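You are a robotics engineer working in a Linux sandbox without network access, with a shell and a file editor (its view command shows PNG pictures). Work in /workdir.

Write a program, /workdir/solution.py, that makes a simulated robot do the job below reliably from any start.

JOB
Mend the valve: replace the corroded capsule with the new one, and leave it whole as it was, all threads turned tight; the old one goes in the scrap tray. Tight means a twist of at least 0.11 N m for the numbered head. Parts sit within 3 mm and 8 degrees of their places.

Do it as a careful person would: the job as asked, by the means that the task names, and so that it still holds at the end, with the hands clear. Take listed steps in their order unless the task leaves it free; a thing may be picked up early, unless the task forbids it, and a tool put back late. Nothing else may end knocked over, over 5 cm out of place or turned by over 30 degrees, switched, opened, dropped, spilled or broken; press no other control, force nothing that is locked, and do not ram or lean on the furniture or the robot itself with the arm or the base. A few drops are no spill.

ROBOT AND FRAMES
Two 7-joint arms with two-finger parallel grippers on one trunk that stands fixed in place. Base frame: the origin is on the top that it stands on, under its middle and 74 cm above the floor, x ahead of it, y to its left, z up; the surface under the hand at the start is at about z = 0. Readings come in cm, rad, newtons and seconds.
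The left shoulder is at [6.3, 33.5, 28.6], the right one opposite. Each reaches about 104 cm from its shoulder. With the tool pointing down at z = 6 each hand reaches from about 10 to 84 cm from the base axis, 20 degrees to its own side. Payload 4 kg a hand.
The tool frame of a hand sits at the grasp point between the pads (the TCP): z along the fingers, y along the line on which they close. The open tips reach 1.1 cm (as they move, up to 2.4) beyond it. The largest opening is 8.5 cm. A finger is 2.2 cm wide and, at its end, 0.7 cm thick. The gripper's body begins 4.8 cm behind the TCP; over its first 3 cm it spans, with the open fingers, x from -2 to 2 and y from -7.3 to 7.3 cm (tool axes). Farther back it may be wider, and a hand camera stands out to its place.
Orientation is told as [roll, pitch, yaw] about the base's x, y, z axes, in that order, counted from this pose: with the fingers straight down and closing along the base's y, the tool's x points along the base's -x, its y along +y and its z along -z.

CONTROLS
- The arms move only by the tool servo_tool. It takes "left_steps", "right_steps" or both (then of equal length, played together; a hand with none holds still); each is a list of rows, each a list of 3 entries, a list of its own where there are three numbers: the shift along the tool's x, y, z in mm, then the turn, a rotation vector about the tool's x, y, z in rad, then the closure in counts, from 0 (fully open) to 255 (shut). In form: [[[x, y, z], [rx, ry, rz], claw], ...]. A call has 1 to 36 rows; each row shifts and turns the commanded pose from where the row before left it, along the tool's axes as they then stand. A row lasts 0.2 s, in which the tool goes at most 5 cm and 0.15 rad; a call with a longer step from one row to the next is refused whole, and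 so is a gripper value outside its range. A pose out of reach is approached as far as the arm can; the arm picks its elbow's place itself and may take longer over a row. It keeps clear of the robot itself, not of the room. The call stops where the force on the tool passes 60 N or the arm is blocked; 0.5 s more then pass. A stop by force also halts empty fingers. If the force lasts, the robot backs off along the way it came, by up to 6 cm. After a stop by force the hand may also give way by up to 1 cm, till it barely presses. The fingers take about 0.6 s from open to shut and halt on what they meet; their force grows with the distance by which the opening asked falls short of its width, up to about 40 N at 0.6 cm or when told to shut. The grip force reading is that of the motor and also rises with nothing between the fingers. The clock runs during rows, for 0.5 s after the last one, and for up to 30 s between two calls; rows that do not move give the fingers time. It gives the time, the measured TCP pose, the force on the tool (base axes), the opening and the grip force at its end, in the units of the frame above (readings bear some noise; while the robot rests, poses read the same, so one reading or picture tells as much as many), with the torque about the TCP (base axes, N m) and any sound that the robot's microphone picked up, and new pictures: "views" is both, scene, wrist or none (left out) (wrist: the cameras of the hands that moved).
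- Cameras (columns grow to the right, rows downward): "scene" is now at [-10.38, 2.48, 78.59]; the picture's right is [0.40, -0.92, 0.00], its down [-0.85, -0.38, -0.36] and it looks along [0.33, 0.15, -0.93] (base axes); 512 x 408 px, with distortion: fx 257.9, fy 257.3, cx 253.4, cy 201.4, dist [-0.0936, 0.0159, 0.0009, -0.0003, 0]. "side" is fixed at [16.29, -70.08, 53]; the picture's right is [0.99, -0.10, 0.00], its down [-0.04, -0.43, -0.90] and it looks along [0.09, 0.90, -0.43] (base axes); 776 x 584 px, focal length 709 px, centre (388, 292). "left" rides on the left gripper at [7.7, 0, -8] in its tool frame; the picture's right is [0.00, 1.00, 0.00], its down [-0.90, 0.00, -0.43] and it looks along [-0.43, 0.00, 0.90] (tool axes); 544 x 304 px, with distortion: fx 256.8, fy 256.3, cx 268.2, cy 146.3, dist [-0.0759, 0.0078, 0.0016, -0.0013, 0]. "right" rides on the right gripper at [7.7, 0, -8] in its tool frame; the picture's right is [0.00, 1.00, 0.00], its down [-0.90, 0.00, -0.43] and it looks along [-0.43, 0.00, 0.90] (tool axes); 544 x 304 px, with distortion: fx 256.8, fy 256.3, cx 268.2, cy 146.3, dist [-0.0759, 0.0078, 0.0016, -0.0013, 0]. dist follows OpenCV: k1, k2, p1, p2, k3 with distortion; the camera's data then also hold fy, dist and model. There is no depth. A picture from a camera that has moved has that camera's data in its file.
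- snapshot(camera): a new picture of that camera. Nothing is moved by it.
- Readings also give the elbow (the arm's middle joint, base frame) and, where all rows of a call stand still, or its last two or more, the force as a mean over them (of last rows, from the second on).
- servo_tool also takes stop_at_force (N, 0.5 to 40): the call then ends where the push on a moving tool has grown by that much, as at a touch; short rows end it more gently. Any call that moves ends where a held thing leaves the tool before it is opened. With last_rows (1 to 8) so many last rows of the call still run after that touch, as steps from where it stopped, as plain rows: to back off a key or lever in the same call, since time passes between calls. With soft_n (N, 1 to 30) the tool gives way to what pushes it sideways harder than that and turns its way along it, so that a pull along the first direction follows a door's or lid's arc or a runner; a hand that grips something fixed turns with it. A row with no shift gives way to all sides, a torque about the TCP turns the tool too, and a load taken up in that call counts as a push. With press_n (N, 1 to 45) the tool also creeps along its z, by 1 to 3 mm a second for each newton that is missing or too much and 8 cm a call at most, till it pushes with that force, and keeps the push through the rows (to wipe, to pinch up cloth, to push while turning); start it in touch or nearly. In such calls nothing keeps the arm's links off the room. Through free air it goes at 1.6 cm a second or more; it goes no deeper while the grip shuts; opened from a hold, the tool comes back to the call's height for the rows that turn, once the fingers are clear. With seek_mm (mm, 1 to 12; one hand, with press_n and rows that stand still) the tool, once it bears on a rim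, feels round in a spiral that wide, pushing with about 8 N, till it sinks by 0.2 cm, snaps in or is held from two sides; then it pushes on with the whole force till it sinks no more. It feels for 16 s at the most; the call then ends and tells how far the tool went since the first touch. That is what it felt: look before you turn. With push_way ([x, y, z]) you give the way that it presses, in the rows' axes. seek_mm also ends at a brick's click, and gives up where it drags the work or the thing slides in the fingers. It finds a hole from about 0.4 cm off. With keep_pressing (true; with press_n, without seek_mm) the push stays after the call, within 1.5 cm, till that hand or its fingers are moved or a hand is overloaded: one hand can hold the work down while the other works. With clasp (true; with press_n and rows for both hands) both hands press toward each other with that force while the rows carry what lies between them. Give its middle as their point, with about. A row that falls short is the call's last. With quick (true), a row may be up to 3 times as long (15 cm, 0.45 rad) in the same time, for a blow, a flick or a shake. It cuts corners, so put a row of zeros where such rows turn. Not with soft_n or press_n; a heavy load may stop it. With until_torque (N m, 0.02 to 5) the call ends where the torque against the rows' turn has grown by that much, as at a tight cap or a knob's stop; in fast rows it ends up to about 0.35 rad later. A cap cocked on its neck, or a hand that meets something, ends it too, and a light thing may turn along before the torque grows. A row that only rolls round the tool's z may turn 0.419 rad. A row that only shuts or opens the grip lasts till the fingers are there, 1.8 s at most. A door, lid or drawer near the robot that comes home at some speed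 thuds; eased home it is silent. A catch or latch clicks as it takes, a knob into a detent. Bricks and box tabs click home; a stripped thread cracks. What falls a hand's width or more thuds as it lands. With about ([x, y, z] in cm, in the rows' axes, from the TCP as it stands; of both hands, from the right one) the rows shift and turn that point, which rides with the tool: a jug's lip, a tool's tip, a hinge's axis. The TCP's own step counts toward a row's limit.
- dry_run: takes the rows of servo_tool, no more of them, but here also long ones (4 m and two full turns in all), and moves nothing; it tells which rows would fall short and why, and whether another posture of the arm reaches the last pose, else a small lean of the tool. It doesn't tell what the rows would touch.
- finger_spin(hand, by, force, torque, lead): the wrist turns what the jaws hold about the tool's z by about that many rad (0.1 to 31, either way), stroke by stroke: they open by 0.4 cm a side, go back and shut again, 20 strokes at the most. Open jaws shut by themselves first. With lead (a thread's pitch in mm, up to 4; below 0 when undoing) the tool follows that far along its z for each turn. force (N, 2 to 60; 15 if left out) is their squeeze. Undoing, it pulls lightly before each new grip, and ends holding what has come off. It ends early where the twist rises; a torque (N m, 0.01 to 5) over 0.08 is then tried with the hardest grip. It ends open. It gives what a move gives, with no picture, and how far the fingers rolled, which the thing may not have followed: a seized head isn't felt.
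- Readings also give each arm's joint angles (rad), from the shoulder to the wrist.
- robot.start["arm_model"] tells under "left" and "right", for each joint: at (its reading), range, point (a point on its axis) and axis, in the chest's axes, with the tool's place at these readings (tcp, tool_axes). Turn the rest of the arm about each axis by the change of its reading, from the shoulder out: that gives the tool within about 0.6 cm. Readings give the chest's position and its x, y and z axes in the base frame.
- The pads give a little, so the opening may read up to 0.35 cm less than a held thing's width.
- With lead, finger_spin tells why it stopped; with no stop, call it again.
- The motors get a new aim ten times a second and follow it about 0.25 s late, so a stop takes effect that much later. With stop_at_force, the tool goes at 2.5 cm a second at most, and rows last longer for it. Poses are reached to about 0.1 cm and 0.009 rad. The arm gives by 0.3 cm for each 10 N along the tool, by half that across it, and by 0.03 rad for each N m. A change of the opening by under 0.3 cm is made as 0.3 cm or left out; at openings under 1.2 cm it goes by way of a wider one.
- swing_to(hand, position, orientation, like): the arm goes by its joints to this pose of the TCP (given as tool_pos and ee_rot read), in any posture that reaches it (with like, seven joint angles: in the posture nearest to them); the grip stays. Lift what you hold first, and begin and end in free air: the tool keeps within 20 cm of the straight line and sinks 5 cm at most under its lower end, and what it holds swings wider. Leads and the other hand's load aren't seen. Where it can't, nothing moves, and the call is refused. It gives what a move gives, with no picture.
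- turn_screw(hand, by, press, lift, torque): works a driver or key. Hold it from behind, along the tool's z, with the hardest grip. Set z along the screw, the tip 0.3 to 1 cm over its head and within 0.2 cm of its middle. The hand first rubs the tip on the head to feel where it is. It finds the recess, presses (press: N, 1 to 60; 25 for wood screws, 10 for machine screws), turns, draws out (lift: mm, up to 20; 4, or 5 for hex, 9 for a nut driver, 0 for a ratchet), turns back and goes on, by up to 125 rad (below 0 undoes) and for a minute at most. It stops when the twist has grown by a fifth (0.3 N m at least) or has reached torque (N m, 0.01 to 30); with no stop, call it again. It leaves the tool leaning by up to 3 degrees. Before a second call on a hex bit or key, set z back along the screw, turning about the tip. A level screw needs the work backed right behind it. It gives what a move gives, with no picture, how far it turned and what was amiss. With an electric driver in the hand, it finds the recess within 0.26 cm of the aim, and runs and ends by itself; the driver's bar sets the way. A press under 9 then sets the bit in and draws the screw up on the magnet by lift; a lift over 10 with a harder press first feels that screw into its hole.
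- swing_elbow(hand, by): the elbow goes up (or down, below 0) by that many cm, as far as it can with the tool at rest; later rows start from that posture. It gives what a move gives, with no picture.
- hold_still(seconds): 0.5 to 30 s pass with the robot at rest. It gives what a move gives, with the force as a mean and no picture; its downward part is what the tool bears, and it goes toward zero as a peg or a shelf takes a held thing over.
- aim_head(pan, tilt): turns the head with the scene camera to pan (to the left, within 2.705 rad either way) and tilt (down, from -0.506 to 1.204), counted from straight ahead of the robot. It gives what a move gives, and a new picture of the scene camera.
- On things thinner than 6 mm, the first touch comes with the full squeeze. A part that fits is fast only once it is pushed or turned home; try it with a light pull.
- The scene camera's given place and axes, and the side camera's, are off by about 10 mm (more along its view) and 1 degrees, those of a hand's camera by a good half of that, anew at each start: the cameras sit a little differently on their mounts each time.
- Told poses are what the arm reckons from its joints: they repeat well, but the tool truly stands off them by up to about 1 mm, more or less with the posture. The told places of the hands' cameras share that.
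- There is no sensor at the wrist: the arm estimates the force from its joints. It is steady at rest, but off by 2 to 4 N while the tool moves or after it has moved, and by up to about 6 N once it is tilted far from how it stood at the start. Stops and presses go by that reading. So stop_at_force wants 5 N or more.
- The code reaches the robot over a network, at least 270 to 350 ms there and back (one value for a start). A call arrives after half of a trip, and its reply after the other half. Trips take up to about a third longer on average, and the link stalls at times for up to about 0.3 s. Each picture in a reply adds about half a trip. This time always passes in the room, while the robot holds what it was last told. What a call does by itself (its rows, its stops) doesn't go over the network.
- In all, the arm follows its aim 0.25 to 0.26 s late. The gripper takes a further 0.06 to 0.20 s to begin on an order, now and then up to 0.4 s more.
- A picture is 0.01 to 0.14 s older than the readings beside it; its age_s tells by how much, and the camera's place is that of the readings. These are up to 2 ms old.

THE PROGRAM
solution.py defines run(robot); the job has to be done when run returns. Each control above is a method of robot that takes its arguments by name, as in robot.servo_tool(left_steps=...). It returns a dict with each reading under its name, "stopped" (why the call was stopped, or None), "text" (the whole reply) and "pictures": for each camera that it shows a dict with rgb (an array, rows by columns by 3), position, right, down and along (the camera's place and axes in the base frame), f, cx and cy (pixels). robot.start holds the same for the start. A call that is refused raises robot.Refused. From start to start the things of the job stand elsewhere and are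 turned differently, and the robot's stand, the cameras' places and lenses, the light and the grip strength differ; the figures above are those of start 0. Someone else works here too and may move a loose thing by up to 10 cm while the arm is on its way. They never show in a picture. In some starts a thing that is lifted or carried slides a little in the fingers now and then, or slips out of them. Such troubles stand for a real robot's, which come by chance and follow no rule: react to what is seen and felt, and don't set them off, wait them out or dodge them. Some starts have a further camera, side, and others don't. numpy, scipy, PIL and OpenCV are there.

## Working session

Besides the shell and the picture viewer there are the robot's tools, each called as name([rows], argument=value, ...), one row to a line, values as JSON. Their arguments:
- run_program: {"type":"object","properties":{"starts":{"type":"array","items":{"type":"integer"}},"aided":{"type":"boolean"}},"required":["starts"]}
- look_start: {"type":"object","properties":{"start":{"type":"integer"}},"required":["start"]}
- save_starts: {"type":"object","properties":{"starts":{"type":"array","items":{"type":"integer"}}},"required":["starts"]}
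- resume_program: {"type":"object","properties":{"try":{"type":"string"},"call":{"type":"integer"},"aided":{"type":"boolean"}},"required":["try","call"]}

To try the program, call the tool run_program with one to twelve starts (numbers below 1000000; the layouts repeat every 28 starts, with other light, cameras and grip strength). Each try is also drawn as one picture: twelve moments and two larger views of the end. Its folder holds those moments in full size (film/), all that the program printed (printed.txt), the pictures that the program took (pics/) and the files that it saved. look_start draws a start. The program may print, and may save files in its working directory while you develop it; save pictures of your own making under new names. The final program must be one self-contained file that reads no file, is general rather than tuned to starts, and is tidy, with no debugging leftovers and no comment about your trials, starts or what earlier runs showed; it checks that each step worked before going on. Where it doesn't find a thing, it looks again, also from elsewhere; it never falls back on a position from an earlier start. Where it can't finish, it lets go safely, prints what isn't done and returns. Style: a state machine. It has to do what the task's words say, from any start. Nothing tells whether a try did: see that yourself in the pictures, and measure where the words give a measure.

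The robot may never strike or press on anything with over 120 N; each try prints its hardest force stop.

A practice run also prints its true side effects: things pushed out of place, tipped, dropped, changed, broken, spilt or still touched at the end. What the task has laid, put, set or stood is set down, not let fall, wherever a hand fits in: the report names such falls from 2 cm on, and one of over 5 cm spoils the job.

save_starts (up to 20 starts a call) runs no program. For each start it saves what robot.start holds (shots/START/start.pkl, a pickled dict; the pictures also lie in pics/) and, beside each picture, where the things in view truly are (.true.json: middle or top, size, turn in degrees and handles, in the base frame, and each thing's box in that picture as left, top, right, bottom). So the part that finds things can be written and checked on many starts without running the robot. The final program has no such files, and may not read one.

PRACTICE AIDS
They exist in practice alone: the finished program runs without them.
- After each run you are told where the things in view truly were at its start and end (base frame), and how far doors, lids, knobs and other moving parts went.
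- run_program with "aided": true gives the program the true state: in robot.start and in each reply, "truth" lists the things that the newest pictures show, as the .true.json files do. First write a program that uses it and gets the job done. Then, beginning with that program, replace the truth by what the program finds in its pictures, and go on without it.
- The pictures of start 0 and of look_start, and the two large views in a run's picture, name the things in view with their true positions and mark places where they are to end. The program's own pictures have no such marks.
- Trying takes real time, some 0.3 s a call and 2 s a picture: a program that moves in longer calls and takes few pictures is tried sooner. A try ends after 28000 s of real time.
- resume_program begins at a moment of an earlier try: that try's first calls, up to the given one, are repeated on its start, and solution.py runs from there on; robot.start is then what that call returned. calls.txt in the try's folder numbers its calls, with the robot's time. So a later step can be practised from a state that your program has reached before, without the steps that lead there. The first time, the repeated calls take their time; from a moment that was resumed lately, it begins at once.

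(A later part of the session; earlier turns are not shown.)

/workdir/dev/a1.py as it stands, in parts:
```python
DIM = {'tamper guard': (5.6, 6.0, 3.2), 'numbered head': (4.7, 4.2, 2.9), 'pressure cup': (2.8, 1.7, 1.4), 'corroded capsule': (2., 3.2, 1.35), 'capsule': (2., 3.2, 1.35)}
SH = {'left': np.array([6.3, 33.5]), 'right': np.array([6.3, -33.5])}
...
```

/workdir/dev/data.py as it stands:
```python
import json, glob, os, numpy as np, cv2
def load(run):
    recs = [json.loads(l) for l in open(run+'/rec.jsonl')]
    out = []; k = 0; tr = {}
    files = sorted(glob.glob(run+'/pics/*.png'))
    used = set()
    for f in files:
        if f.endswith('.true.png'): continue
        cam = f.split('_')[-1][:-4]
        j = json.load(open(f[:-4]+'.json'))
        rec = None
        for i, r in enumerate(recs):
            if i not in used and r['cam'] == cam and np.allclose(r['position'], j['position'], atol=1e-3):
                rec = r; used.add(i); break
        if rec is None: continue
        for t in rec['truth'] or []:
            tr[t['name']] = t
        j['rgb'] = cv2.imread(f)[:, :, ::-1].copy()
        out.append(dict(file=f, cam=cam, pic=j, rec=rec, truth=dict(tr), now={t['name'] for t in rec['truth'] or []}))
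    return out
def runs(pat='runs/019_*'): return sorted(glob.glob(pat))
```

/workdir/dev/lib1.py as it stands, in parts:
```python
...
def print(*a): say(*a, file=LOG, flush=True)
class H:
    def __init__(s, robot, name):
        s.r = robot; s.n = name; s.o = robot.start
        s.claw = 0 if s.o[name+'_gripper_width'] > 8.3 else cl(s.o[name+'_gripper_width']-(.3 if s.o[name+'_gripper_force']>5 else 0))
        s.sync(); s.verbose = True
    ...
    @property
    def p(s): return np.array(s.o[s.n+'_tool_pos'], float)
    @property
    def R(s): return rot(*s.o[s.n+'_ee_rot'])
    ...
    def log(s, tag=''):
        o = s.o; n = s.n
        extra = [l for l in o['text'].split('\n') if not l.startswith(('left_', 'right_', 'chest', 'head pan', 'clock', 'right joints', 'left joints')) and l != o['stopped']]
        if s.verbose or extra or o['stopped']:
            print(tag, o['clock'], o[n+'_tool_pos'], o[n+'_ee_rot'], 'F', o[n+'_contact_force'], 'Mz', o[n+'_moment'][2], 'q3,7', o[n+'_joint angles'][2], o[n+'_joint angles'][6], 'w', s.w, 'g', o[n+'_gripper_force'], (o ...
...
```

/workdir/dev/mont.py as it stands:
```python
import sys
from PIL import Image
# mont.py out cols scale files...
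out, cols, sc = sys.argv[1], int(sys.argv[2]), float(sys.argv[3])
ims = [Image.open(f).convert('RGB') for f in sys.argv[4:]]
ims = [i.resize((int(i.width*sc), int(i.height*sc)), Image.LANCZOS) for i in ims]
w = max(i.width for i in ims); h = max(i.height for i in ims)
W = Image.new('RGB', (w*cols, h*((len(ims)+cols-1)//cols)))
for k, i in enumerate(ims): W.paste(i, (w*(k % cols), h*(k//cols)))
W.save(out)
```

View /workdir/v/m1.png

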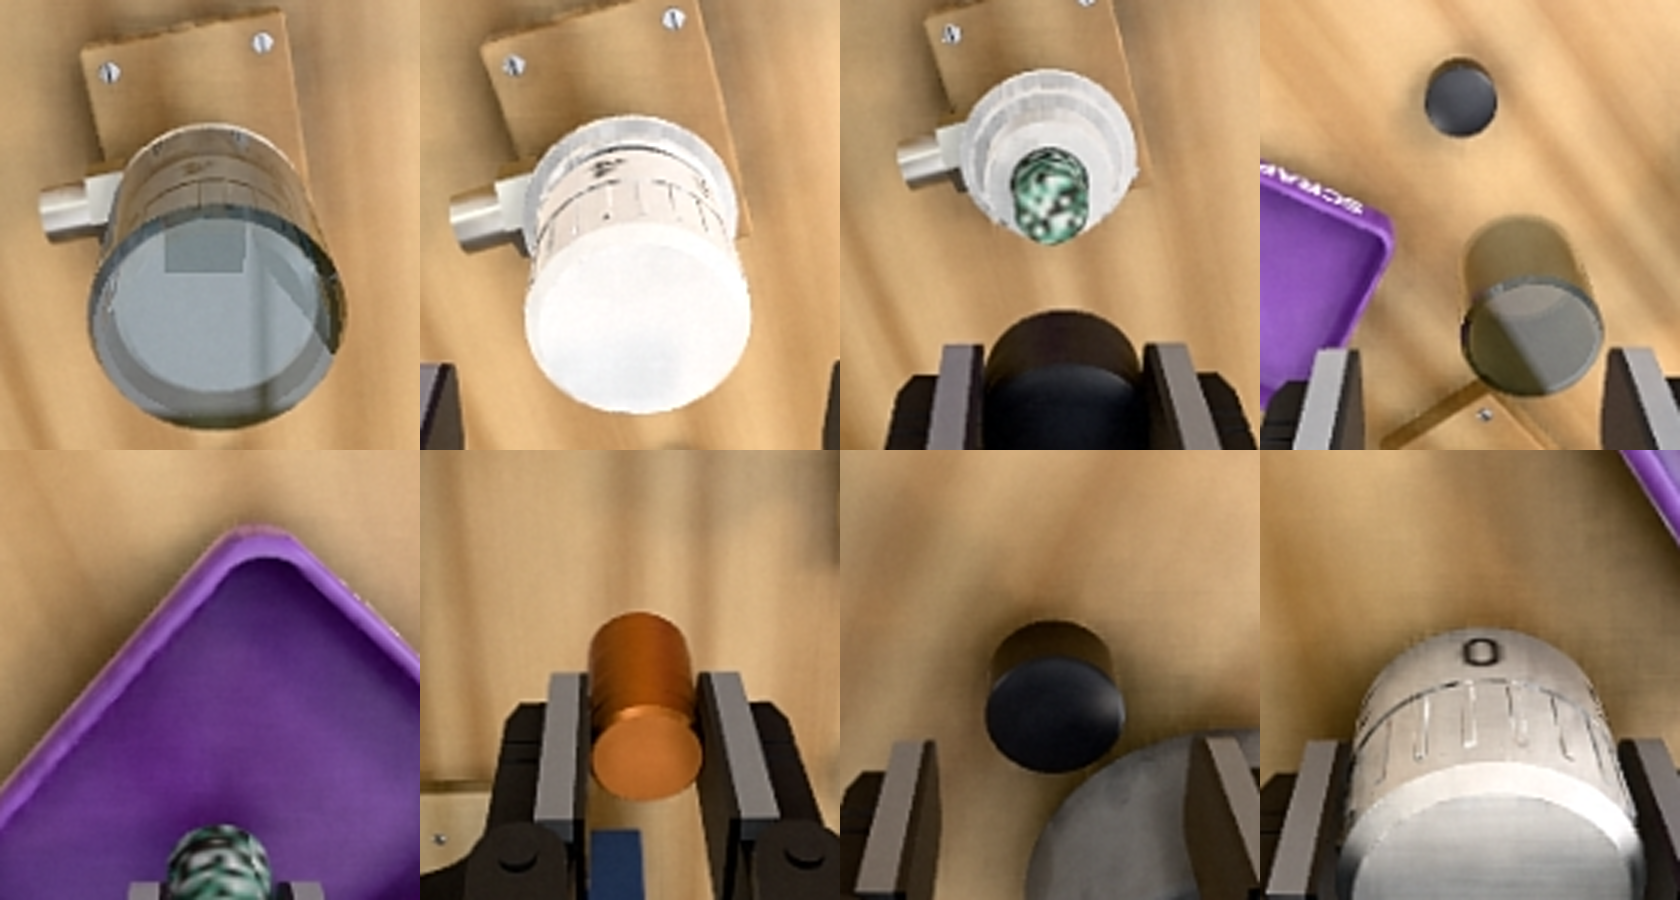

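```bash
cd /workdir && cat > dev/v0.py <<'EOF'
import numpy as np, cv2
from scipy.spatial.transform import Rotation as Rot
from scipy.optimize import least_squares
UP = np.array([0., 0., 1.])
def unit(v): return v/np.linalg.norm(v)
class View:
    def __init__(s, pic, mount=np.zeros(7)):
        s.pic = pic
        s.rgb = np.asarray(pic['rgb'])[..., :3].astype(np.float32)
        s.smooth = cv2.GaussianBlur(s.rgb, (0, 0), .7)
        s.remount(mount)
    def remount(s, m):
        pic = s.pic
        A = np.array([pic['right'], pic['down'], pic['along']], float)
        s.origin = np.array(pic['position'], float)+m[:3]@A
        s.axes = Rot.from_rotvec(m[3:6]).as_matrix()@A
        s.f = np.array([pic['f'], pic.get('fy', pic['f'])])*(1+m[6])
        s.c = np.array([pic['cx'], pic['cy']], float)
        s.dist = np.array(pic.get('dist', np.zeros(5)), float)
    def project(s, P):
        q = (np.asarray(P, float)-s.origin)@s.axes.T
        z = np.maximum(q[..., 2], 1e-3)
        x, y = np.clip(q[..., 0]/z, -2, 2), np.clip(q[..., 1]/z, -2, 2)
        k1, k2, p1, p2, k3 = s.dist
        r2 = x*x+y*y
        g = 1+r2*(k1+r2*(k2+r2*k3))
        return np.stack([x*g+2*p1*x*y+p2*(r2+2*x*x), y*g+p1*(r2+2*y*y)+2*p2*x*y], -1)*s.f+s.c
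    def sample(s, img, px, border=0):
        px = np.asarray(px, np.float32); sh = px.shape[:-1]
        px = px.reshape(-1, sh[-1], 2)
        return cv2.remap(img, px[..., 0], px[..., 1], cv2.INTER_LINEAR, borderMode=cv2.BORDER_REPLICATE).reshape(sh+img.shape[2:])
def ring(c, u, v, r, a):
    d = np.cos(a)[:, None]*u+np.sin(a)[:, None]*v
    return c+r*d, -np.sin(a)[:, None]*u+np.cos(a)[:, None]*v
def circle(c, r, n=60):
    return ring(c, np.array([1., 0, 0]), np.array([0., 1, 0]), r, np.arange(n)*2*np.pi/n)
def normals(view, P, T):
    p = view.project(P); t = view.project(P+.01*T)-p
    t /= np.linalg.norm(t, axis=-1, keepdims=True)
    return p, t[:, ::-1]*[1, -1]
def edges(view, p, n, reach):
    t = np.arange(-reach-.5, reach+.51, .25)
    prof = view.sample(view.smooth, p[:, None]+t[None, :, None]*n[:, None])
    g = np.linalg.norm(prof[:, 4:]-prof[:, :-4], axis=-1); t = t[2:-2]
    peak = np.zeros(g.shape, bool); peak[:, 1:-1] = (g[:, 1:-1] >= g[:, :-2]) & (g[:, 1:-1] > g[:, 2:])
    sc = g*peak*np.exp(-.5*(t/reach)**2)
    k = sc.argmax(1); i = np.arange(len(k))
    w = np.exp(-.5*((t[None]-t[k, None])/.8)**2)*g**3+1e-9
    return (w*t).sum(1)/w.sum(1), sc[i, k]
def shift(view, p, n, reach):
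    gx, gy = (cv2.Sobel(view.smooth, cv2.CV_32F, a, b, scale=1/8) for a, b in ((1, 0), (0, 1)))
    d = np.stack(np.meshgrid(*[np.arange(-reach, reach+1.)]*2), -1).reshape(-1, 2)
    px = d[:, None]+p[None]
    g = np.linalg.norm(view.sample(gx, px)*n[:, :1]+view.sample(gy, px)*n[:, 1:], axis=-1)
    sc = np.minimum(g, 20).mean(1)
    return d[sc.argmax()], sc.max()
EOF
cat > dev/t_cal.py <<'EOF'
import sys; sys.path.insert(0,'dev')
from data import *; from v0 import *
def calib(views, xy, rings, fs=.01, verbose=False):
    x = np.r_[np.zeros(7), xy, [z for r, z in rings], [r for r, z in rings]]; x0 = x.copy(); nr = len(rings)
    sig = np.r_[.5, .5, .5, .01, .01, .01, fs, 5, 5, [.1]*nr, [.02]+[.2]*(nr-1)]
    def model(x):
        c = [circle(np.r_[x[7:9], x[9+i]], x[9+nr+i]) for i in range(nr)]
        return np.vstack([a for a, b in c]), np.vstack([b for a, b in c])
    for it, reach in enumerate((3, 2, 1.5)):
        obs = []
        for v in views:
            v.remount(x[:7]); p, n = normals(v, *model(x))
            if it == 0: p = p+shift(v, p, n, 22)[0]
            t, g = edges(v, p, n, reach)
            obs.append((p+t[:, None]*n, n, np.minimum(g/15, 1)))
        def res(x):
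            P = model(x)[0]; out = []
            for v, (p, n, w) in zip(views, obs):
                v.remount(x[:7]); out.append(((v.project(P)-p)*n).sum(1)*w)
            r = np.concatenate(out)
            return np.r_[np.sign(r)*np.sqrt(2*(np.sqrt(1+(r/.7)**2)-1))*.3, (x-x0)/sig]
        x = least_squares(res, x, x_scale=sig).x
    P = model(x)[0]
    rr = []
    for v, (p, n, w) in zip(views, obs):
        v.remount(x[:7]); rr.append(np.median(np.abs(((v.project(P)-p)*n).sum(1))))
    return x, rr
if __name__ == '__main__':
    np.set_printoptions(precision=3, suppress=True, linewidth=200)
    M = {}
    for r in runs():
        d = load(r)
        views = [View(x['pic']) for x in d[5:14]]
        xy = np.array(d[6]['truth']['tamper guard']['centre'][:2])
        x, rr = calib(views, xy, [(2.8, 13.7)])
        print(r[9:], x[:3], np.degrees(x[3:6]), 'f', round(x[6], 4), 'dxy', x[7:9]-xy, x[9:], np.round(rr, 2))
        M[r] = x[:7].tolist()
    json.dump(M, open('dev/mounts.json', 'w'))
EOF
time python dev/t_cal.py
```

```text
start101 [-0.012  0.05  -0.032] [-0.219 -0.094 -0.058] f -0.0016 dxy [-0.038 -0.058] [13.698  2.792] [0.19 0.22 0.22 0.27 0.36 0.26 0.42 0.19 0.28]
start20 [-0.505  0.27  -0.61 ] [0.066 0.498 0.145] f -0.0072 dxy [-0.025  0.031] [13.674  2.787] [0.24 0.14 0.3  0.29 0.23 0.25 0.34 0.22 0.47]
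start21 [-0.107  0.201 -0.214] [-0.472  0.84   0.371] f -0.0114 dxy [0.037 0.051] [13.69   2.783] [0.44 0.28 0.45 0.49 0.62 0.58 0.63 0.46 0.57]
start22 [-0.415  0.372 -0.218] [-1.124  0.04  -0.064] f -0.0122 dxy [ 0.006 -0.028] [13.686  2.787] [0.64 0.34 0.51 0.65 0.73 0.57 0.68 0.58 0.87]
start23 [-0.143  0.151 -0.548] [-0.587 -0.358 -0.195] f -0.0103 dxy [ 0.012 -0.006] [13.678  2.785] [0.27 0.17 0.27 0.59 0.44 0.62 0.6  0.49 0.63]
start24 [ 0.235 -0.292 -0.465] [ 0.32  -0.304 -0.09 ] f -0.0009 dxy [-0.013 -0.005] [13.688  2.786] [0.2  0.17 0.14 0.21 0.24 0.26 0.24 0.27 0.36]
start25 [-0.05   0.009 -0.131] [0.31  0.085 0.041] f -0.0014 dxy [-0.049 -0.022] [13.694  2.791] [0.53 0.37 0.16 0.26 0.34 0.47 0.39 0.21 0.51]
start26 [-0.241 -0.673  0.259] [-0.26  -0.15  -0.118] f -0.0016 dxy [-0.029 -0.014] [13.72   2.786] [0.26 0.32 0.16 0.31 0.33 0.23 0.25 0.18 0.33]
start27 [-0.166  0.324 -0.248] [-0.15   0.008 -0.038] f -0.0034 dxy [-0.007 -0.008] [13.686  2.793] [0.19 0.19 0.19 0.46 0.51 0.37 0.33 0.3  0.45]
start28 [-0.112  0.326 -0.077] [ 0.667 -0.264 -0.159] f -0.0007 dxy [ 0.012 -0.009] [13.694  2.789] [0.21 0.19 0.18 0.27 0.31 0.51 0.19 0.2  0.41]
start30 [ 0.162 -0.166 -0.602] [0.309 0.128 0.083] f -0.0033 dxy [-0.036 -0.05 ] [13.68   2.787] [0.14 0.19 0.21 0.23 0.41 0.26 0.36 0.37 0.32]
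start37 [-0.25  -0.158  0.298] [-0.22  -0.256 -0.146] f 0.0005 dxy [-0.025 -0.048] [13.714  2.793] [0.11 0.21 0.24 0.27 0.34 0.24 0.33 0.16 0.37]
real	0m8.839s
user	0m8.050s
sys	0m0.562s
```

```bash
cd /workdir && cat > dev/t_res.py <<'EOF'
import sys; sys.path.insert(0,'dev')
from data import *; from v0 import *; from t_cal import calib
import matplotlib; matplotlib.use('Agg'); import matplotlib.pyplot as plt
fig, ax = plt.subplots(4, 2, figsize=(16, 12))
for k, r in enumerate(['runs/019_start22','runs/019_start21','runs/019_start24','runs/019_start28']):
    d = load(r); views = [View(x['pic']) for x in d[5:14]]
    xy = np.array(d[6]['truth']['tamper guard']['centre'][:2])
    x, rr = calib(views, xy, [(2.8, 13.7)])
    for i, v in enumerate(views):
        v.remount(x[:7]); P, T = circle(np.r_[x[7:9], x[9]], x[10], 120); p, n = normals(v, P, T); t, g = edges(v, p, n, 2)
        c = p.mean(0); a = np.degrees(np.arctan2(*(p-c).T[::-1])); sg = np.sign(((p-c)*n).sum(1))
        ax[k, int(i>2)].plot(a, t*sg, '.', label=str(i))
    ax[k,0].set_ylim(-2,2); ax[k,1].set_ylim(-2,2); ax[k,0].grid(); ax[k,1].grid()
plt.tight_layout(); plt.savefig('v/m1.png', dpi=80)
EOF
python dev/t_res.py
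```

```text
Traceback (most recent call last):
  File "/workdir/dev/t_res.py", line 3, in <module>
    import matplotlib; matplotlib.use('Agg'); import matplotlib.pyplot as plt
    ^^^^^^^^^^^^^^^^^
ModuleNotFoundError: No module named 'matplotlib'
```

```bash
cd /workdir && cat > dev/t_res.py <<'EOF'
import sys; sys.path.insert(0,'dev')
from data import *; from v0 import *; from t_cal import calib
np.set_printoptions(precision=1, suppress=True, linewidth=200)
for k, r in enumerate(['runs/019_start22','runs/019_start21','runs/019_start24']):
    d = load(r); views = [View(x['pic']) for x in d[5:14]]
    xy = np.array(d[6]['truth']['tamper guard']['centre'][:2])
    x, rr = calib(views, xy, [(2.8, 13.7)])
    print(r)
    for i, v in enumerate(views):
        v.remount(x[:7]); P, T = circle(np.r_[x[7:9], x[9]], x[10], 240); p, n = normals(v, P, T); t, g = edges(v, p, n, 2)
        c = p.mean(0); a = np.degrees(np.arctan2(*(p-c).T[::-1])); sg = np.sign(((p-c)*n).sum(1))
        print(i, np.array([np.median((t*sg)[(a>=b)&(a<b+30)]) for b in range(-180,180,30)]), round(np.ptp(p[:,0])))
EOF
python dev/t_res.py
```

```text
runs/019_start22
0 [-0.9 -1.  -0.7 -0.4 -0.1 -0.2 -0.4 -0.7 -0.8 -0.9 -1.1 -1.1] 50
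1 [-0.1 -1.  -1.1 -1.2 -0.8 -0.7 -0.3 -0.1 -0.4  0.   0.1  0.1] 50
2 [-0.1 -0.6 -0.9 -1.  -0.1 -0.6 -0.5 -0.7 -0.6 -0.7  0.1  0.1] 50
3 [-0.5  0.2  1.5  0.6  0.2 -1.3 -0.3  0.5  0.6  0.2 -1.3 -1.6] 91
4 [-0.2 -0.3  1.1  0.9 -0.1 -1.4 -0.6  0.3  0.9  0.8 -0.7 -1. ] 91
5 [ 0.1 -0.3  0.3  0.9  0.6 -1.  -0.1  1.2  1.2  0.4 -0.8  0.4] 91
6 [ 1.   0.4  0.8  0.8  0.  -0.8 -0.2  0.7  0.6 -0.3 -1.3  0. ] 91
7 [ 0.3  0.1 -0.6  0.   1.2 -0.9  0.6  1.   1.   0.4 -0.8 -0.2] 77
8 [-0.4 -0.2  0.8  1.3 -0.1 -1.3 -0.3  1.   1.2  0.7 -1.3 -1.6] 99
runs/019_start21
0 [-0.7 -0.5 -0.7 -0.5 -0.4 -0.4 -0.2 -0.3 -0.4 -0.4 -0.6 -0.8] 50
1 [-0.2 -0.5 -0.8 -0.9 -0.4 -0.2 -0.1 -0.2 -0.6 -0.3 -0.3  0. ] 50
2 [-0.4 -0.4 -0.8 -0.6 -0.1 -0.1 -0.5 -0.6 -0.6 -0.6 -0.5 -0.4] 50
3 [-0.7  0.5  1.7  1.8  0.5 -0.9 -0.5 -0.1  0.2 -0.3 -0.9  0.3] 91
4 [ 0.5  1.   0.9  1.2 -1.   0.1  0.7  0.6  0.4 -0.3 -0.2  0.2] 91
5 [ 0.3  0.8  0.9  1.6 -1.4 -0.6  0.3  0.6  0.6 -0.3 -0.5 -1.2] 91
6 [-0.9  0.6  1.   0.7  0.8 -0.3 -1.   0.2  1.2  1.  -1.  -0.5] 91
7 [ 0.1  1.   0.2 -0.2 -1.3 -0.7  0.2  0.4  0.4 -0.2 -1.1 -0.4] 77
8 [ 0.6  0.2 -1.   1.   0.8 -0.7 -0.   0.6  0.5 -0.2 -0.1  0.4] 98
runs/019_start24
0 [-0.1 -0.1 -0.1 -0.2 -0.2 -0.1 -0.3 -0.4 -0.3 -0.3 -0.3 -0.2] 50
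1 [ 0.   0.5  0.   0.  -0.1  0.2  0.1 -0.2 -0.4 -0.1 -0.2 -0.1] 50
2 [ 0.1 -0.  -0.2 -0.3  0.5  0.3  0.  -0.1  0.  -0.3  0.1  0.2] 50
3 [-0.1  0.2 -0.   0.1  0.2  0.1 -0.2  0.7 -1.2  0.7  0.1 -0.3] 91
4 [-0.1  0.2  0.1  0.1  0.  -0.1 -0.5  0.1  0.5  0.7  0.1 -0.3] 90
5 [-0.2 -0.1 -0.2 -0.  -0.  -0.1 -0.7 -0.   0.4  0.5 -0.  -0.7] 91
6 [-0.2  0.1 -0.  -0.   0.  -0.1 -0.7 -0.2  0.4  0.4 -0.1 -0.7] 91
7 [-0.  -0.  -0.4 -0.4 -0.3 -0.3 -0.3 -0.1  0.2  0.2 -0.  -0.5] 77
8 [-0.3  0.2  0.3  0.2  0.1 -0.1 -0.4  0.1  0.5  0.6  0.1 -0.9] 98
```

```bash
cd /workdir && cat > dev/t_fing.py <<'EOF'
import sys; sys.path.insert(0,'dev')
from data import *; from v0 import *
import itertools
M = json.load(open('dev/mounts.json'))
R0 = np.diag([-1., 1., -1.])
def reach(w):
    s = .651-(8.5-w)/11.43
    return 1.1+5.715*(np.sqrt(1-s*s)-.759)
def boxes(w):
    t = reach(w)
    for sg in (-1, 1):
        yield [(x, sg*y, z) for x in (-1.2, 1.2) for y in (w/2-.05, w/2+.85) for z in (t+.1, t-4)]
        yield [(x, sg*y, z) for x in (-1.5, 1.5) for y, z in ((w/2+.5, t-1), (w/2+1.6, t-1), (w/2+2.3, t-4), (w/2+.3, t-4))]
        yield [(x, sg*y, z) for x in (-2, 2) for y, z in ((w/2-.3, t-3.8), (w/2+2.5, t-3.2), (7.3, -4.8), (7.3, -7), (1.3, -7))]
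ims = []
r = 'runs/019_start22'
for x in load(r):
    if os.path.basename(x['file'])[:3] in ('016', '020', '024', '046', '115', '118', '125', '129', '123'):
        v = View(x['pic'], np.array(M[r])); rec = x['rec']; n = x['cam']
        p = np.array(rec[n+'_tool_pos']); R = Rot.from_euler('xyz', rec[n+'_ee_rot']).as_matrix()@R0; w = rec[n+'_gripper_width']
        im = np.clip((v.rgb/255)**.6*255, 0, 255).astype(np.uint8)[:, :, ::-1].copy()
        for b in boxes(w):
            px = v.project(p+np.array(b)@R.T)
            cv2.polylines(im, [cv2.convexHull(np.round(px).astype(np.int32))], True, (0, 255, 0), 1)
        cv2.putText(im, str(w), (5, 20), 0, .6, (0, 0, 255), 2)
        ims.append(im)
cv2.imwrite('v/m1.png', np.vstack([np.hstack(ims[i:i+3]) for i in (0, 3, 6)]))
EOF
python dev/t_fing.py
```

```text
(no output)
```

View /workdir/v/m1.png

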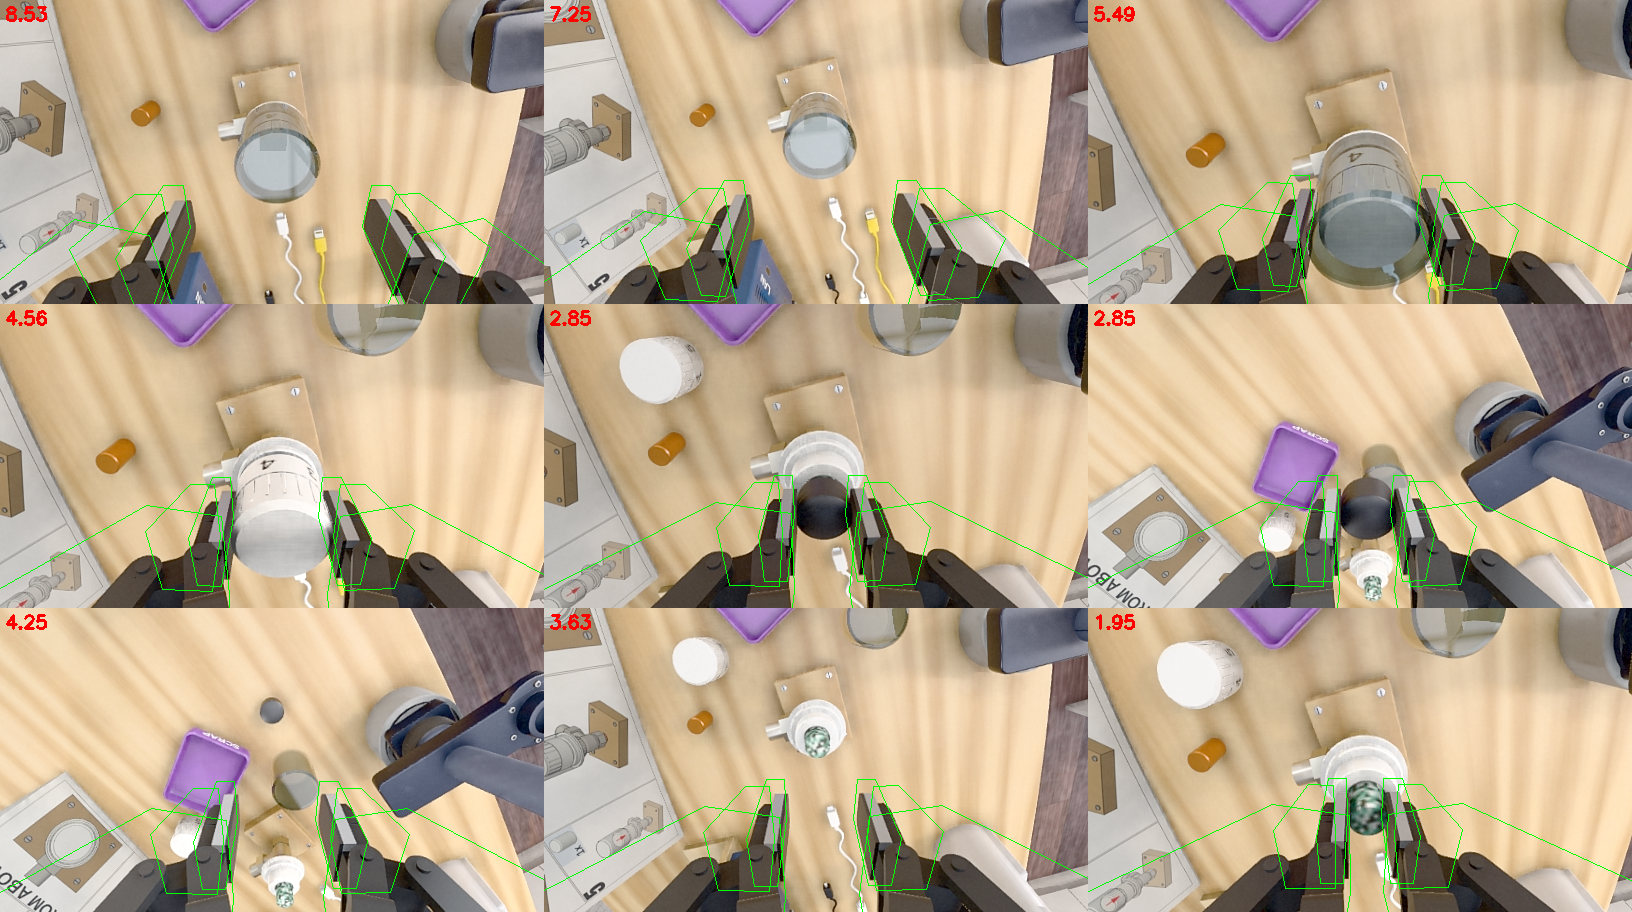

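```bash
cd /workdir && cat > dev/t_col.py <<'EOF'
import sys; sys.path.insert(0,'dev')
from data import *; from v0 import *
M = json.load(open('dev/mounts.json'))
R0 = np.diag([-1., 1., -1.])
def reach(w):
    s = .651-(8.5-w)/11.43
    return 1.1+5.715*(np.sqrt(1-s*s)-.759)
def hull(v, P):
    m = np.zeros(v.rgb.shape[:2], np.uint8)
    if ((P-v.origin)@v.axes[2]).min() < 1: return m > 0
    cv2.fillConvexPoly(m, cv2.convexHull(np.round(v.project(P)).astype(np.int32)), 1)
    return m > 0
def fingers(v, p, R, w):
    t = reach(w); m = 0
    for sg in (-1, 1):
        b = [(x, sg*y, z) for x in (-1.2, 1.2) for y, z in ((w/2-.05, t-.4), (w/2+1.2, t-.4), (w/2-.05, -6), (8, -4.8), (8, -6))]
        m = m | hull(v, p+np.array(b)@R.T)
    return m > 0
def feats(rgb):
    L = np.log(rgb+4)
    F = np.stack([L[..., 0]-L[..., 1], L[..., 1]-L[..., 2], L[..., 1]], -1)
    wood = (F[..., 0] > .02) & (F[..., 0] < .55) & (F[..., 1] > .15) & (F[..., 1] < 1) & (rgb[..., 0] > 100)
    ref = np.median(F[wood], 0)
    return F-ref, ref, wood.mean()
DIM = {'tamper guard': (5.6, 6.0), 'numbered head': (4.7, 4.2), 'pressure cup': (2.8, 1.7), 'corroded capsule': (2., 3.2), 'capsule': (2., 3.2)}
def cyl(c, d, h): return np.vstack([circle(c+[0, 0, s*h/2], d/2, 24)[0] for s in (-1, 1)])
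if __name__ == '__main__':
    np.set_printoptions(precision=2, suppress=True, linewidth=200)
    S = {}; rng = np.random.default_rng(0)
    for r in runs():
        refs = []
        for x in load(r)[5:]:
            if x['cam'] not in ('left', 'right'): continue
            v = View(x['pic'], np.array(M[r])); rec = x['rec']; n = x['cam']; T = x['truth']
            p = np.array(rec[n+'_tool_pos']); R = Rot.from_euler('xyz', rec[n+'_ee_rot']).as_matrix()@R0; w = rec[n+'_gripper_width']
            F, ref, fr = feats(v.smooth); refs.append(np.r_[ref, fr])
            cover = fingers(v, p, R, w)
            for name in DIM:
                if name not in x['now'] or T[name]['tilt'] > 5: continue
                c = np.array(T[name]['centre']); m = hull(v, cyl(c, *DIM[name]))
                key = name+(' hi' if c[2] > 6 else ' lo')
                inner = cv2.erode(m.astype(np.uint8), np.ones((5, 5))) > 0
                ok = inner & ~cover
                cover = cover | (cv2.dilate(m.astype(np.uint8), np.ones((5, 5))) > 0)
                if np.linalg.norm(c[:2]-p[:2]) < 1 and ok.sum() > 30:
                    S.setdefault(key, []).append(np.c_[F[ok][rng.integers(0, ok.sum(), 200)], [int(r.split('start')[1])]*200])
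            if 'scrap tray' in x['now']:
                m = hull(v, cyl(np.array(T['scrap tray']['centre']), 7, 1)) & ~cover
                if m.sum() > 300: S.setdefault('tray', []).append(np.c_[F[m][rng.integers(0, m.sum(), 100)], [int(r.split('start')[1])]*100])
        refs = np.array(refs); print(r, np.percentile(refs, 2, 0), np.median(refs, 0), np.percentile(refs, 98, 0))
    import pickle; S = {k: np.vstack(a) for k, a in S.items()}; pickle.dump(S, open('dev/col.pkl', 'wb'))
    for k, a in sorted(S.items()):
        print(k, len(a)); print(np.percentile(a[:, :3], [1, 5, 25, 50, 75, 95, 99], 0).T)
EOF
time python dev/t_col.py
```

```text
Traceback (most recent call last):
  File "/workdir/dev/t_col.py", line 35, in <module>
    p = np.array(rec[n+'_tool_pos']); R = Rot.from_euler('xyz', rec[n+'_ee_rot']).as_matrix()@R0; w = rec[n+'_gripper_width']
                 ~~~^^^^^^^^^^^^^^^
KeyError: 'left_tool_pos'

real	0m1.153s
user	0m1.185s
sys	0m0.087s
```

```bash
cd /workdir && sed -i "s/if x\['cam'\] not in ('left', 'right'): continue/if x['cam'] not in ('left', 'right') or 'left_tool_pos' not in x['rec']: continue/" dev/t_col.py && time python dev/t_col.py
```

```text
runs/019_start101 [0.28 0.47 4.76 0.52] [0.31 0.53 4.91 0.61] [0.33 0.62 5.02 0.75]
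runs/019_start20 [0.3  0.47 4.73 0.44] [0.32 0.56 4.85 0.56] [0.33 0.59 4.99 0.71]
runs/019_start21 [0.22 0.36 5.06 0.53] [0.23 0.39 5.19 0.66] [0.25 0.42 5.28 0.83]
runs/019_start22 [0.2  0.31 4.92 0.44] [0.21 0.34 5.1  0.58] [0.23 0.39 5.26 0.77]
runs/019_start23 [0.28 0.49 4.74 0.53] [0.3  0.56 4.82 0.66] [0.32 0.62 4.97 0.74]
runs/019_start24 [0.19 0.35 4.91 0.46] [0.2  0.38 5.04 0.59] [0.22 0.42 5.18 0.73]
runs/019_start25 [0.17 0.36 4.91 0.53] [0.19 0.39 5.06 0.63] [0.19 0.42 5.21 0.7 ]
runs/019_start26 [0.2  0.38 4.66 0.46] [0.22 0.43 4.83 0.58] [0.23 0.5  5.03 0.7 ]
runs/019_start27 [0.22 0.37 4.95 0.51] [0.23 0.4  5.09 0.67] [0.24 0.43 5.2  0.8 ]
runs/019_start28 [0.25 0.4  4.83 0.47] [0.26 0.43 4.97 0.61] [0.27 0.47 5.09 0.71]
runs/019_start30 [0.31 0.52 4.81 0.65] [0.33 0.55 4.99 0.72] [0.35 0.61 5.08 0.82]
runs/019_start37 [0.21 0.38 5.03 0.55] [0.24 0.41 5.24 0.75] [0.27 0.48 5.31 0.85]
capsule hi 14600
[[-0.23 -0.22  0.13  0.35  0.41  0.53  0.62]
 [-0.49 -0.44 -0.07  0.67  1.29  1.83  2.09]
 [-1.65 -1.13 -0.75 -0.51 -0.21  0.22  0.34]]
capsule lo 6800
[[ 0.08  0.23  0.33  0.38  0.47  0.55  0.72]
 [-0.02  0.16  0.63  1.2   1.67  2.05  2.21]
 [-2.24 -1.17 -0.79 -0.59 -0.32 -0.04  0.01]]
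corroded capsule hi 15400
[[-0.99 -0.67 -0.44 -0.34 -0.25 -0.2  -0.1 ]
 [-0.48 -0.45 -0.36 -0.29 -0.2   0.15  0.55]
 [-2.03 -1.49 -0.51 -0.07  0.19  0.39  0.55]]
corroded capsule lo 6600
[[-1.12 -0.77 -0.47 -0.37 -0.3  -0.17  0.34]
 [-1.25 -0.47 -0.35 -0.29 -0.22  0.17  0.55]
 [-2.26 -1.79 -0.98 -0.39 -0.01  0.28  0.43]]
numbered head hi 31600
[[-0.32 -0.27 -0.22 -0.2  -0.19 -0.13 -0.07]
 [-0.52 -0.49 -0.42 -0.37 -0.34 -0.28 -0.2 ]
 [-0.4  -0.09  0.14  0.32  0.46  0.6   0.66]]
numbered head lo 12200
[[-0.25 -0.24 -0.22 -0.21 -0.19 -0.1  -0.01]
 [-0.53 -0.5  -0.45 -0.38 -0.35 -0.23 -0.02]
 [-0.63 -0.24  0.14  0.34  0.46  0.57  0.68]]
pressure cup hi 24200
[[-0.27 -0.22 -0.16 -0.09  0.02  0.16  0.29]
 [-0.69 -0.54 -0.41 -0.33 -0.15  0.29  0.68]
 [-3.34 -2.82 -1.86 -1.33 -1.02 -0.5   0.02]]
pressure cup lo 12200
[[-0.26 -0.23 -0.18 -0.08  0.08  0.22  0.36]
 [-0.64 -0.53 -0.41 -0.32 -0.01  1.    1.27]
 [-3.36 -2.8  -1.87 -1.44 -1.06 -0.5   0.11]]
tamper guard hi 40200
[[-0.4  -0.31 -0.28 -0.22 -0.11  0.01  0.09]
 [-0.77 -0.48 -0.39 -0.32 -0.02  0.38  0.71]
 [-1.62 -1.1  -0.65 -0.34 -0.09  0.06  0.19]]
tamper guard lo 12600
[[-0.21 -0.18 -0.14 -0.08 -0.01  0.05  0.08]
 [-0.3  -0.26 -0.07  0.19  0.36  0.69  0.93]
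 [-1.34 -1.1  -0.84 -0.62 -0.46 -0.22 -0.13]]
tray 53000
[[-0.17  0.1   0.22  0.3   0.45  0.73  1.18]
 [-2.01 -1.66 -1.34 -1.13 -1.05 -0.87 -0.48]
 [-2.28 -1.67 -1.14 -0.83 -0.63 -0.43 -0.07]]
real	0m12.397s
user	0m11.698s
sys	0m0.693s
```

```bash
cd /workdir && cat > dev/t_wood.py <<'EOF'
import sys; sys.path.insert(0,'dev')
from t_col import *
import pickle
S = pickle.load(open('dev/col.pkl', 'rb')); rng = np.random.default_rng(0)
W = []
for r in runs():
    if r.endswith('37'): continue
    for x in load(r)[5:]:
        if x['cam'] not in ('left', 'right') or 'left_tool_pos' not in x['rec']: continue
        v = View(x['pic'], np.array(M[r])); rec = x['rec']; n = x['cam']; T = x['truth']
        p = np.array(rec[n+'_tool_pos']); R = Rot.from_euler('xyz', rec[n+'_ee_rot']).as_matrix()@R0; w = rec[n+'_gripper_width']
        F, ref, fr = feats(v.smooth); cover = fingers(v, p, R, w)
        vy = load.__dict__.setdefault(r, T['numbered head']['centre'][1])
        for name in DIM:
            if name in T: cover |= hull(v, cyl(np.array(T[name]['centre']), DIM[name][0]+.8, DIM[name][1]+.8))
        cover |= hull(v, cyl(np.array(T['scrap tray']['centre']), 14, 2.4)) | hull(v, cyl(np.array([24, vy, 6]), 11, 13)) | hull(v, cyl(np.array([3, 0, 20]), 14, 40))
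        P = np.c_[rng.uniform(11, 36, 400), rng.uniform(-24, vy+10, 400), np.zeros(400)]
        px = np.round(v.project(P)).astype(int); ok = (px[:, 0] > 0) & (px[:, 0] < 544) & (px[:, 1] > 0) & (px[:, 1] < 304) & ((P-v.origin)@v.axes[2] > 3)
        px = px[ok]; px = px[~cover[px[:, 1], px[:, 0]]]
        W.append(np.c_[F[px[:, 1], px[:, 0]], np.zeros(len(px))])
S['wood'] = np.vstack(W)
np.set_printoptions(precision=2, suppress=True)
print(len(S['wood']), np.percentile(S['wood'][:, :3], [.3, 1, 5, 25, 50, 75, 95, 99, 99.7], 0).T)
def plot(i, j, ri, rj):
    im = np.full((600, 600, 3), 255, np.uint8)
    for k, col in (('wood', (60, 200, 255)), ('capsule lo', (0, 0, 255)), ('numbered head lo', (255, 150, 0)), ('pressure cup lo', (0, 0, 0)), ('tamper guard lo', (0, 150, 0)), ('tray', (200, 0, 200)), ('corroded capsule hi', (200, 200, 0))):
        a = S[k][rng.integers(0, len(S[k]), 30000 if k == 'wood' else 4000)]
        u = ((a[:, i]-ri[0])/(ri[1]-ri[0])*600).astype(int).clip(0, 599); w = ((rj[1]-a[:, j])/(rj[1]-rj[0])*600).astype(int).clip(0, 599)
        im[w, u] = col
    for t in np.arange(-3, 3, .2):
        u = int((t-ri[0])/(ri[1]-ri[0])*600); w = int((rj[1]-t)/(rj[1]-rj[0])*600)
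        cv2.line(im, (u, 590), (u, 600), 0); cv2.putText(im, '%.1f' % t, (u-12, 586), 0, .35, 0); cv2.line(im, (0, w), (8, w), 0); cv2.putText(im, '%.1f' % t, (10, w+4), 0, .35, 0)
    return im
cv2.imwrite('v/m1.png', np.hstack([plot(0, 1, (-.7, .8), (-1.4, 1.4)), plot(0, 2, (-.7, .8), (-2, .8)), plot(1, 2, (-1.2, 1.4), (-2, .8))]))
EOF
time python dev/t_wood.py
```

```text
79840 [[-0.13 -0.06 -0.04 -0.02 -0.    0.03  0.06  0.09  0.13]
 [-0.33 -0.16 -0.09 -0.04 -0.01  0.04  0.17  0.4   0.68]
 [-0.81 -0.56 -0.27 -0.07  0.03  0.12  0.25  0.37  0.43]]
real	0m10.386s
user	0m10.068s
sys	0m0.366s
```

View /workdir/v/m1.png

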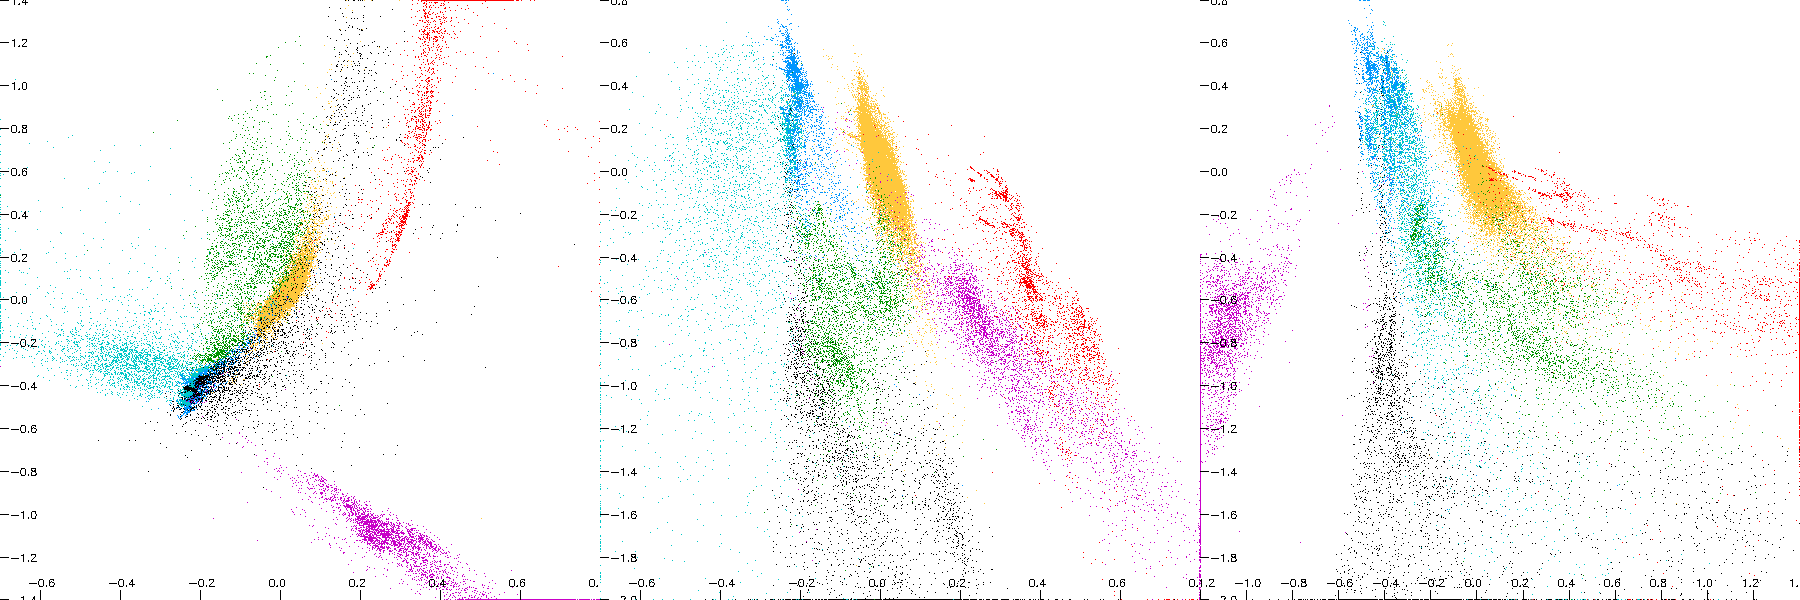

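```bash
cd /workdir && ls runs/019_start21/film runs/019_start21/pics | tr '\n' ' '; tail -12 runs/019_start21/log.txt; python - <<'EOF'
import cv2, glob, numpy as np
fs = sorted(glob.glob('runs/019_start21/pics/*.png'))[-6:]
print(fs)
EOF
python dev/mont.py v/m1.png 2 1.1 runs/019_start21/pics/000_side.png runs/019_start20/pics/144_side.png $(ls runs/019_start21/pics/*.png | tail -4)
```

```text
runs/019_start21/film: 00_0s.png 01_13s.png 02_28s.png 03_47s.png 04_64s.png 05_85s.png 06_103s.png 07_128s.png 08_155s.png 09_185s.png 10_208s.png 11_238s.png  runs/019_start21/pics: 000_left.json 000_left.png 000_right.json 000_right.png 000_scene.json 000_scene.png 000_side.json 000_side.png 005_scene.json 005_scene.png 006_left.json 006_left.png 009_left.json 009_left.png 011_left.json 011_left.png 013_left.json 013_left.png 014_left.json 014_left.png 015_left.json 015_left.png 017_left.json 017_left.png 019_left.json 019_left.png 021_left.json 021_left.png 023_left.json 023_left.png 026_left.json 026_left.png 027_left.json 027_left.png 030_left.json 030_left.png 031_left.json 031_left.png 032_left.json 032_left.png 035_left.json 035_left.png 038_left.json 038_left.png 039_left.json 039_left.png 041_left.json 041_left.png 045_left.json 045_left.png 055_left.json 055_left.png 096_left.json 096_left.png 097_left.json 097_left.png 100_left.json 100_left.png 101_left.json 101_left.png 103_left.json 103_left.png 105_left.json 105_left.png 107_left.json 107_left.png 109_left.json 109_left.png 111_left.json 111_left.png 112_left.json 112_left.png 115_left.json 115_left.png 117_left.json 117_left.png 118_left.json 118_left.png 120_left.json 120_left.png 124_left.json 124_left.png 125_left.json 125_left.png 127_left.json 127_left.png 128_left.json 128_left.png 130_left.json 130_left.png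 132_left.json 132_left.png 133_left.json 133_left.png 135_left.json 135_left.png 138_left.json 138_left.png 140_left.json 140_left.png 142_left.json 142_left.png       T pressure cup [15.0, -3.1, 0.9] 29.0 1
      T pressure cup [15.0, -3.1, 0.9] 29.0 0
      T corroded capsule [23.1, -10.9, 19.3] -90.0 0
q -0.8 -3.0
      T corroded capsule [37.9, -14.5, 19.4] -77.0 0
      T corroded capsule [38.1, -14.4, 3.2] -77.0 0
 224.3 [38.07, -14.39, 4.72] [-0.005, 0.0, 1.363] F [0.2, -1.4, 0.9] Mz 0.14 q3,7 -0.072 0.749 w 2.0 g 19.1 stopped in row 7 (left hand): TOUCH 
      T corroded capsule [38.0, -14.4, 2.0] -77.0 0
q -2.2 -2.8
 237.8 [32.26, 5.17, 5.56] [-0.011, -0.024, 0.124] F [1.3, 0.3, 1.5] Mz 0.11 q3,7 -0.264 1.874 w 1.57 g 0.0 stopped in row 1 (left hand): the held thing left the tool 
      T capsule [32.0, 5.0, 1.6] -48.0 0
MOVED LATE capsule [31.9  5.4  1.6] [32.   5.   1.6]
['runs/019_start21/pics/132_left.png', 'runs/019_start21/pics/133_left.png', 'runs/019_start21/pics/135_left.png', 'runs/019_start21/pics/138_left.png', 'runs/019_start21/pics/140_left.png', 'runs/019_start21/pics/142_left.png']
```

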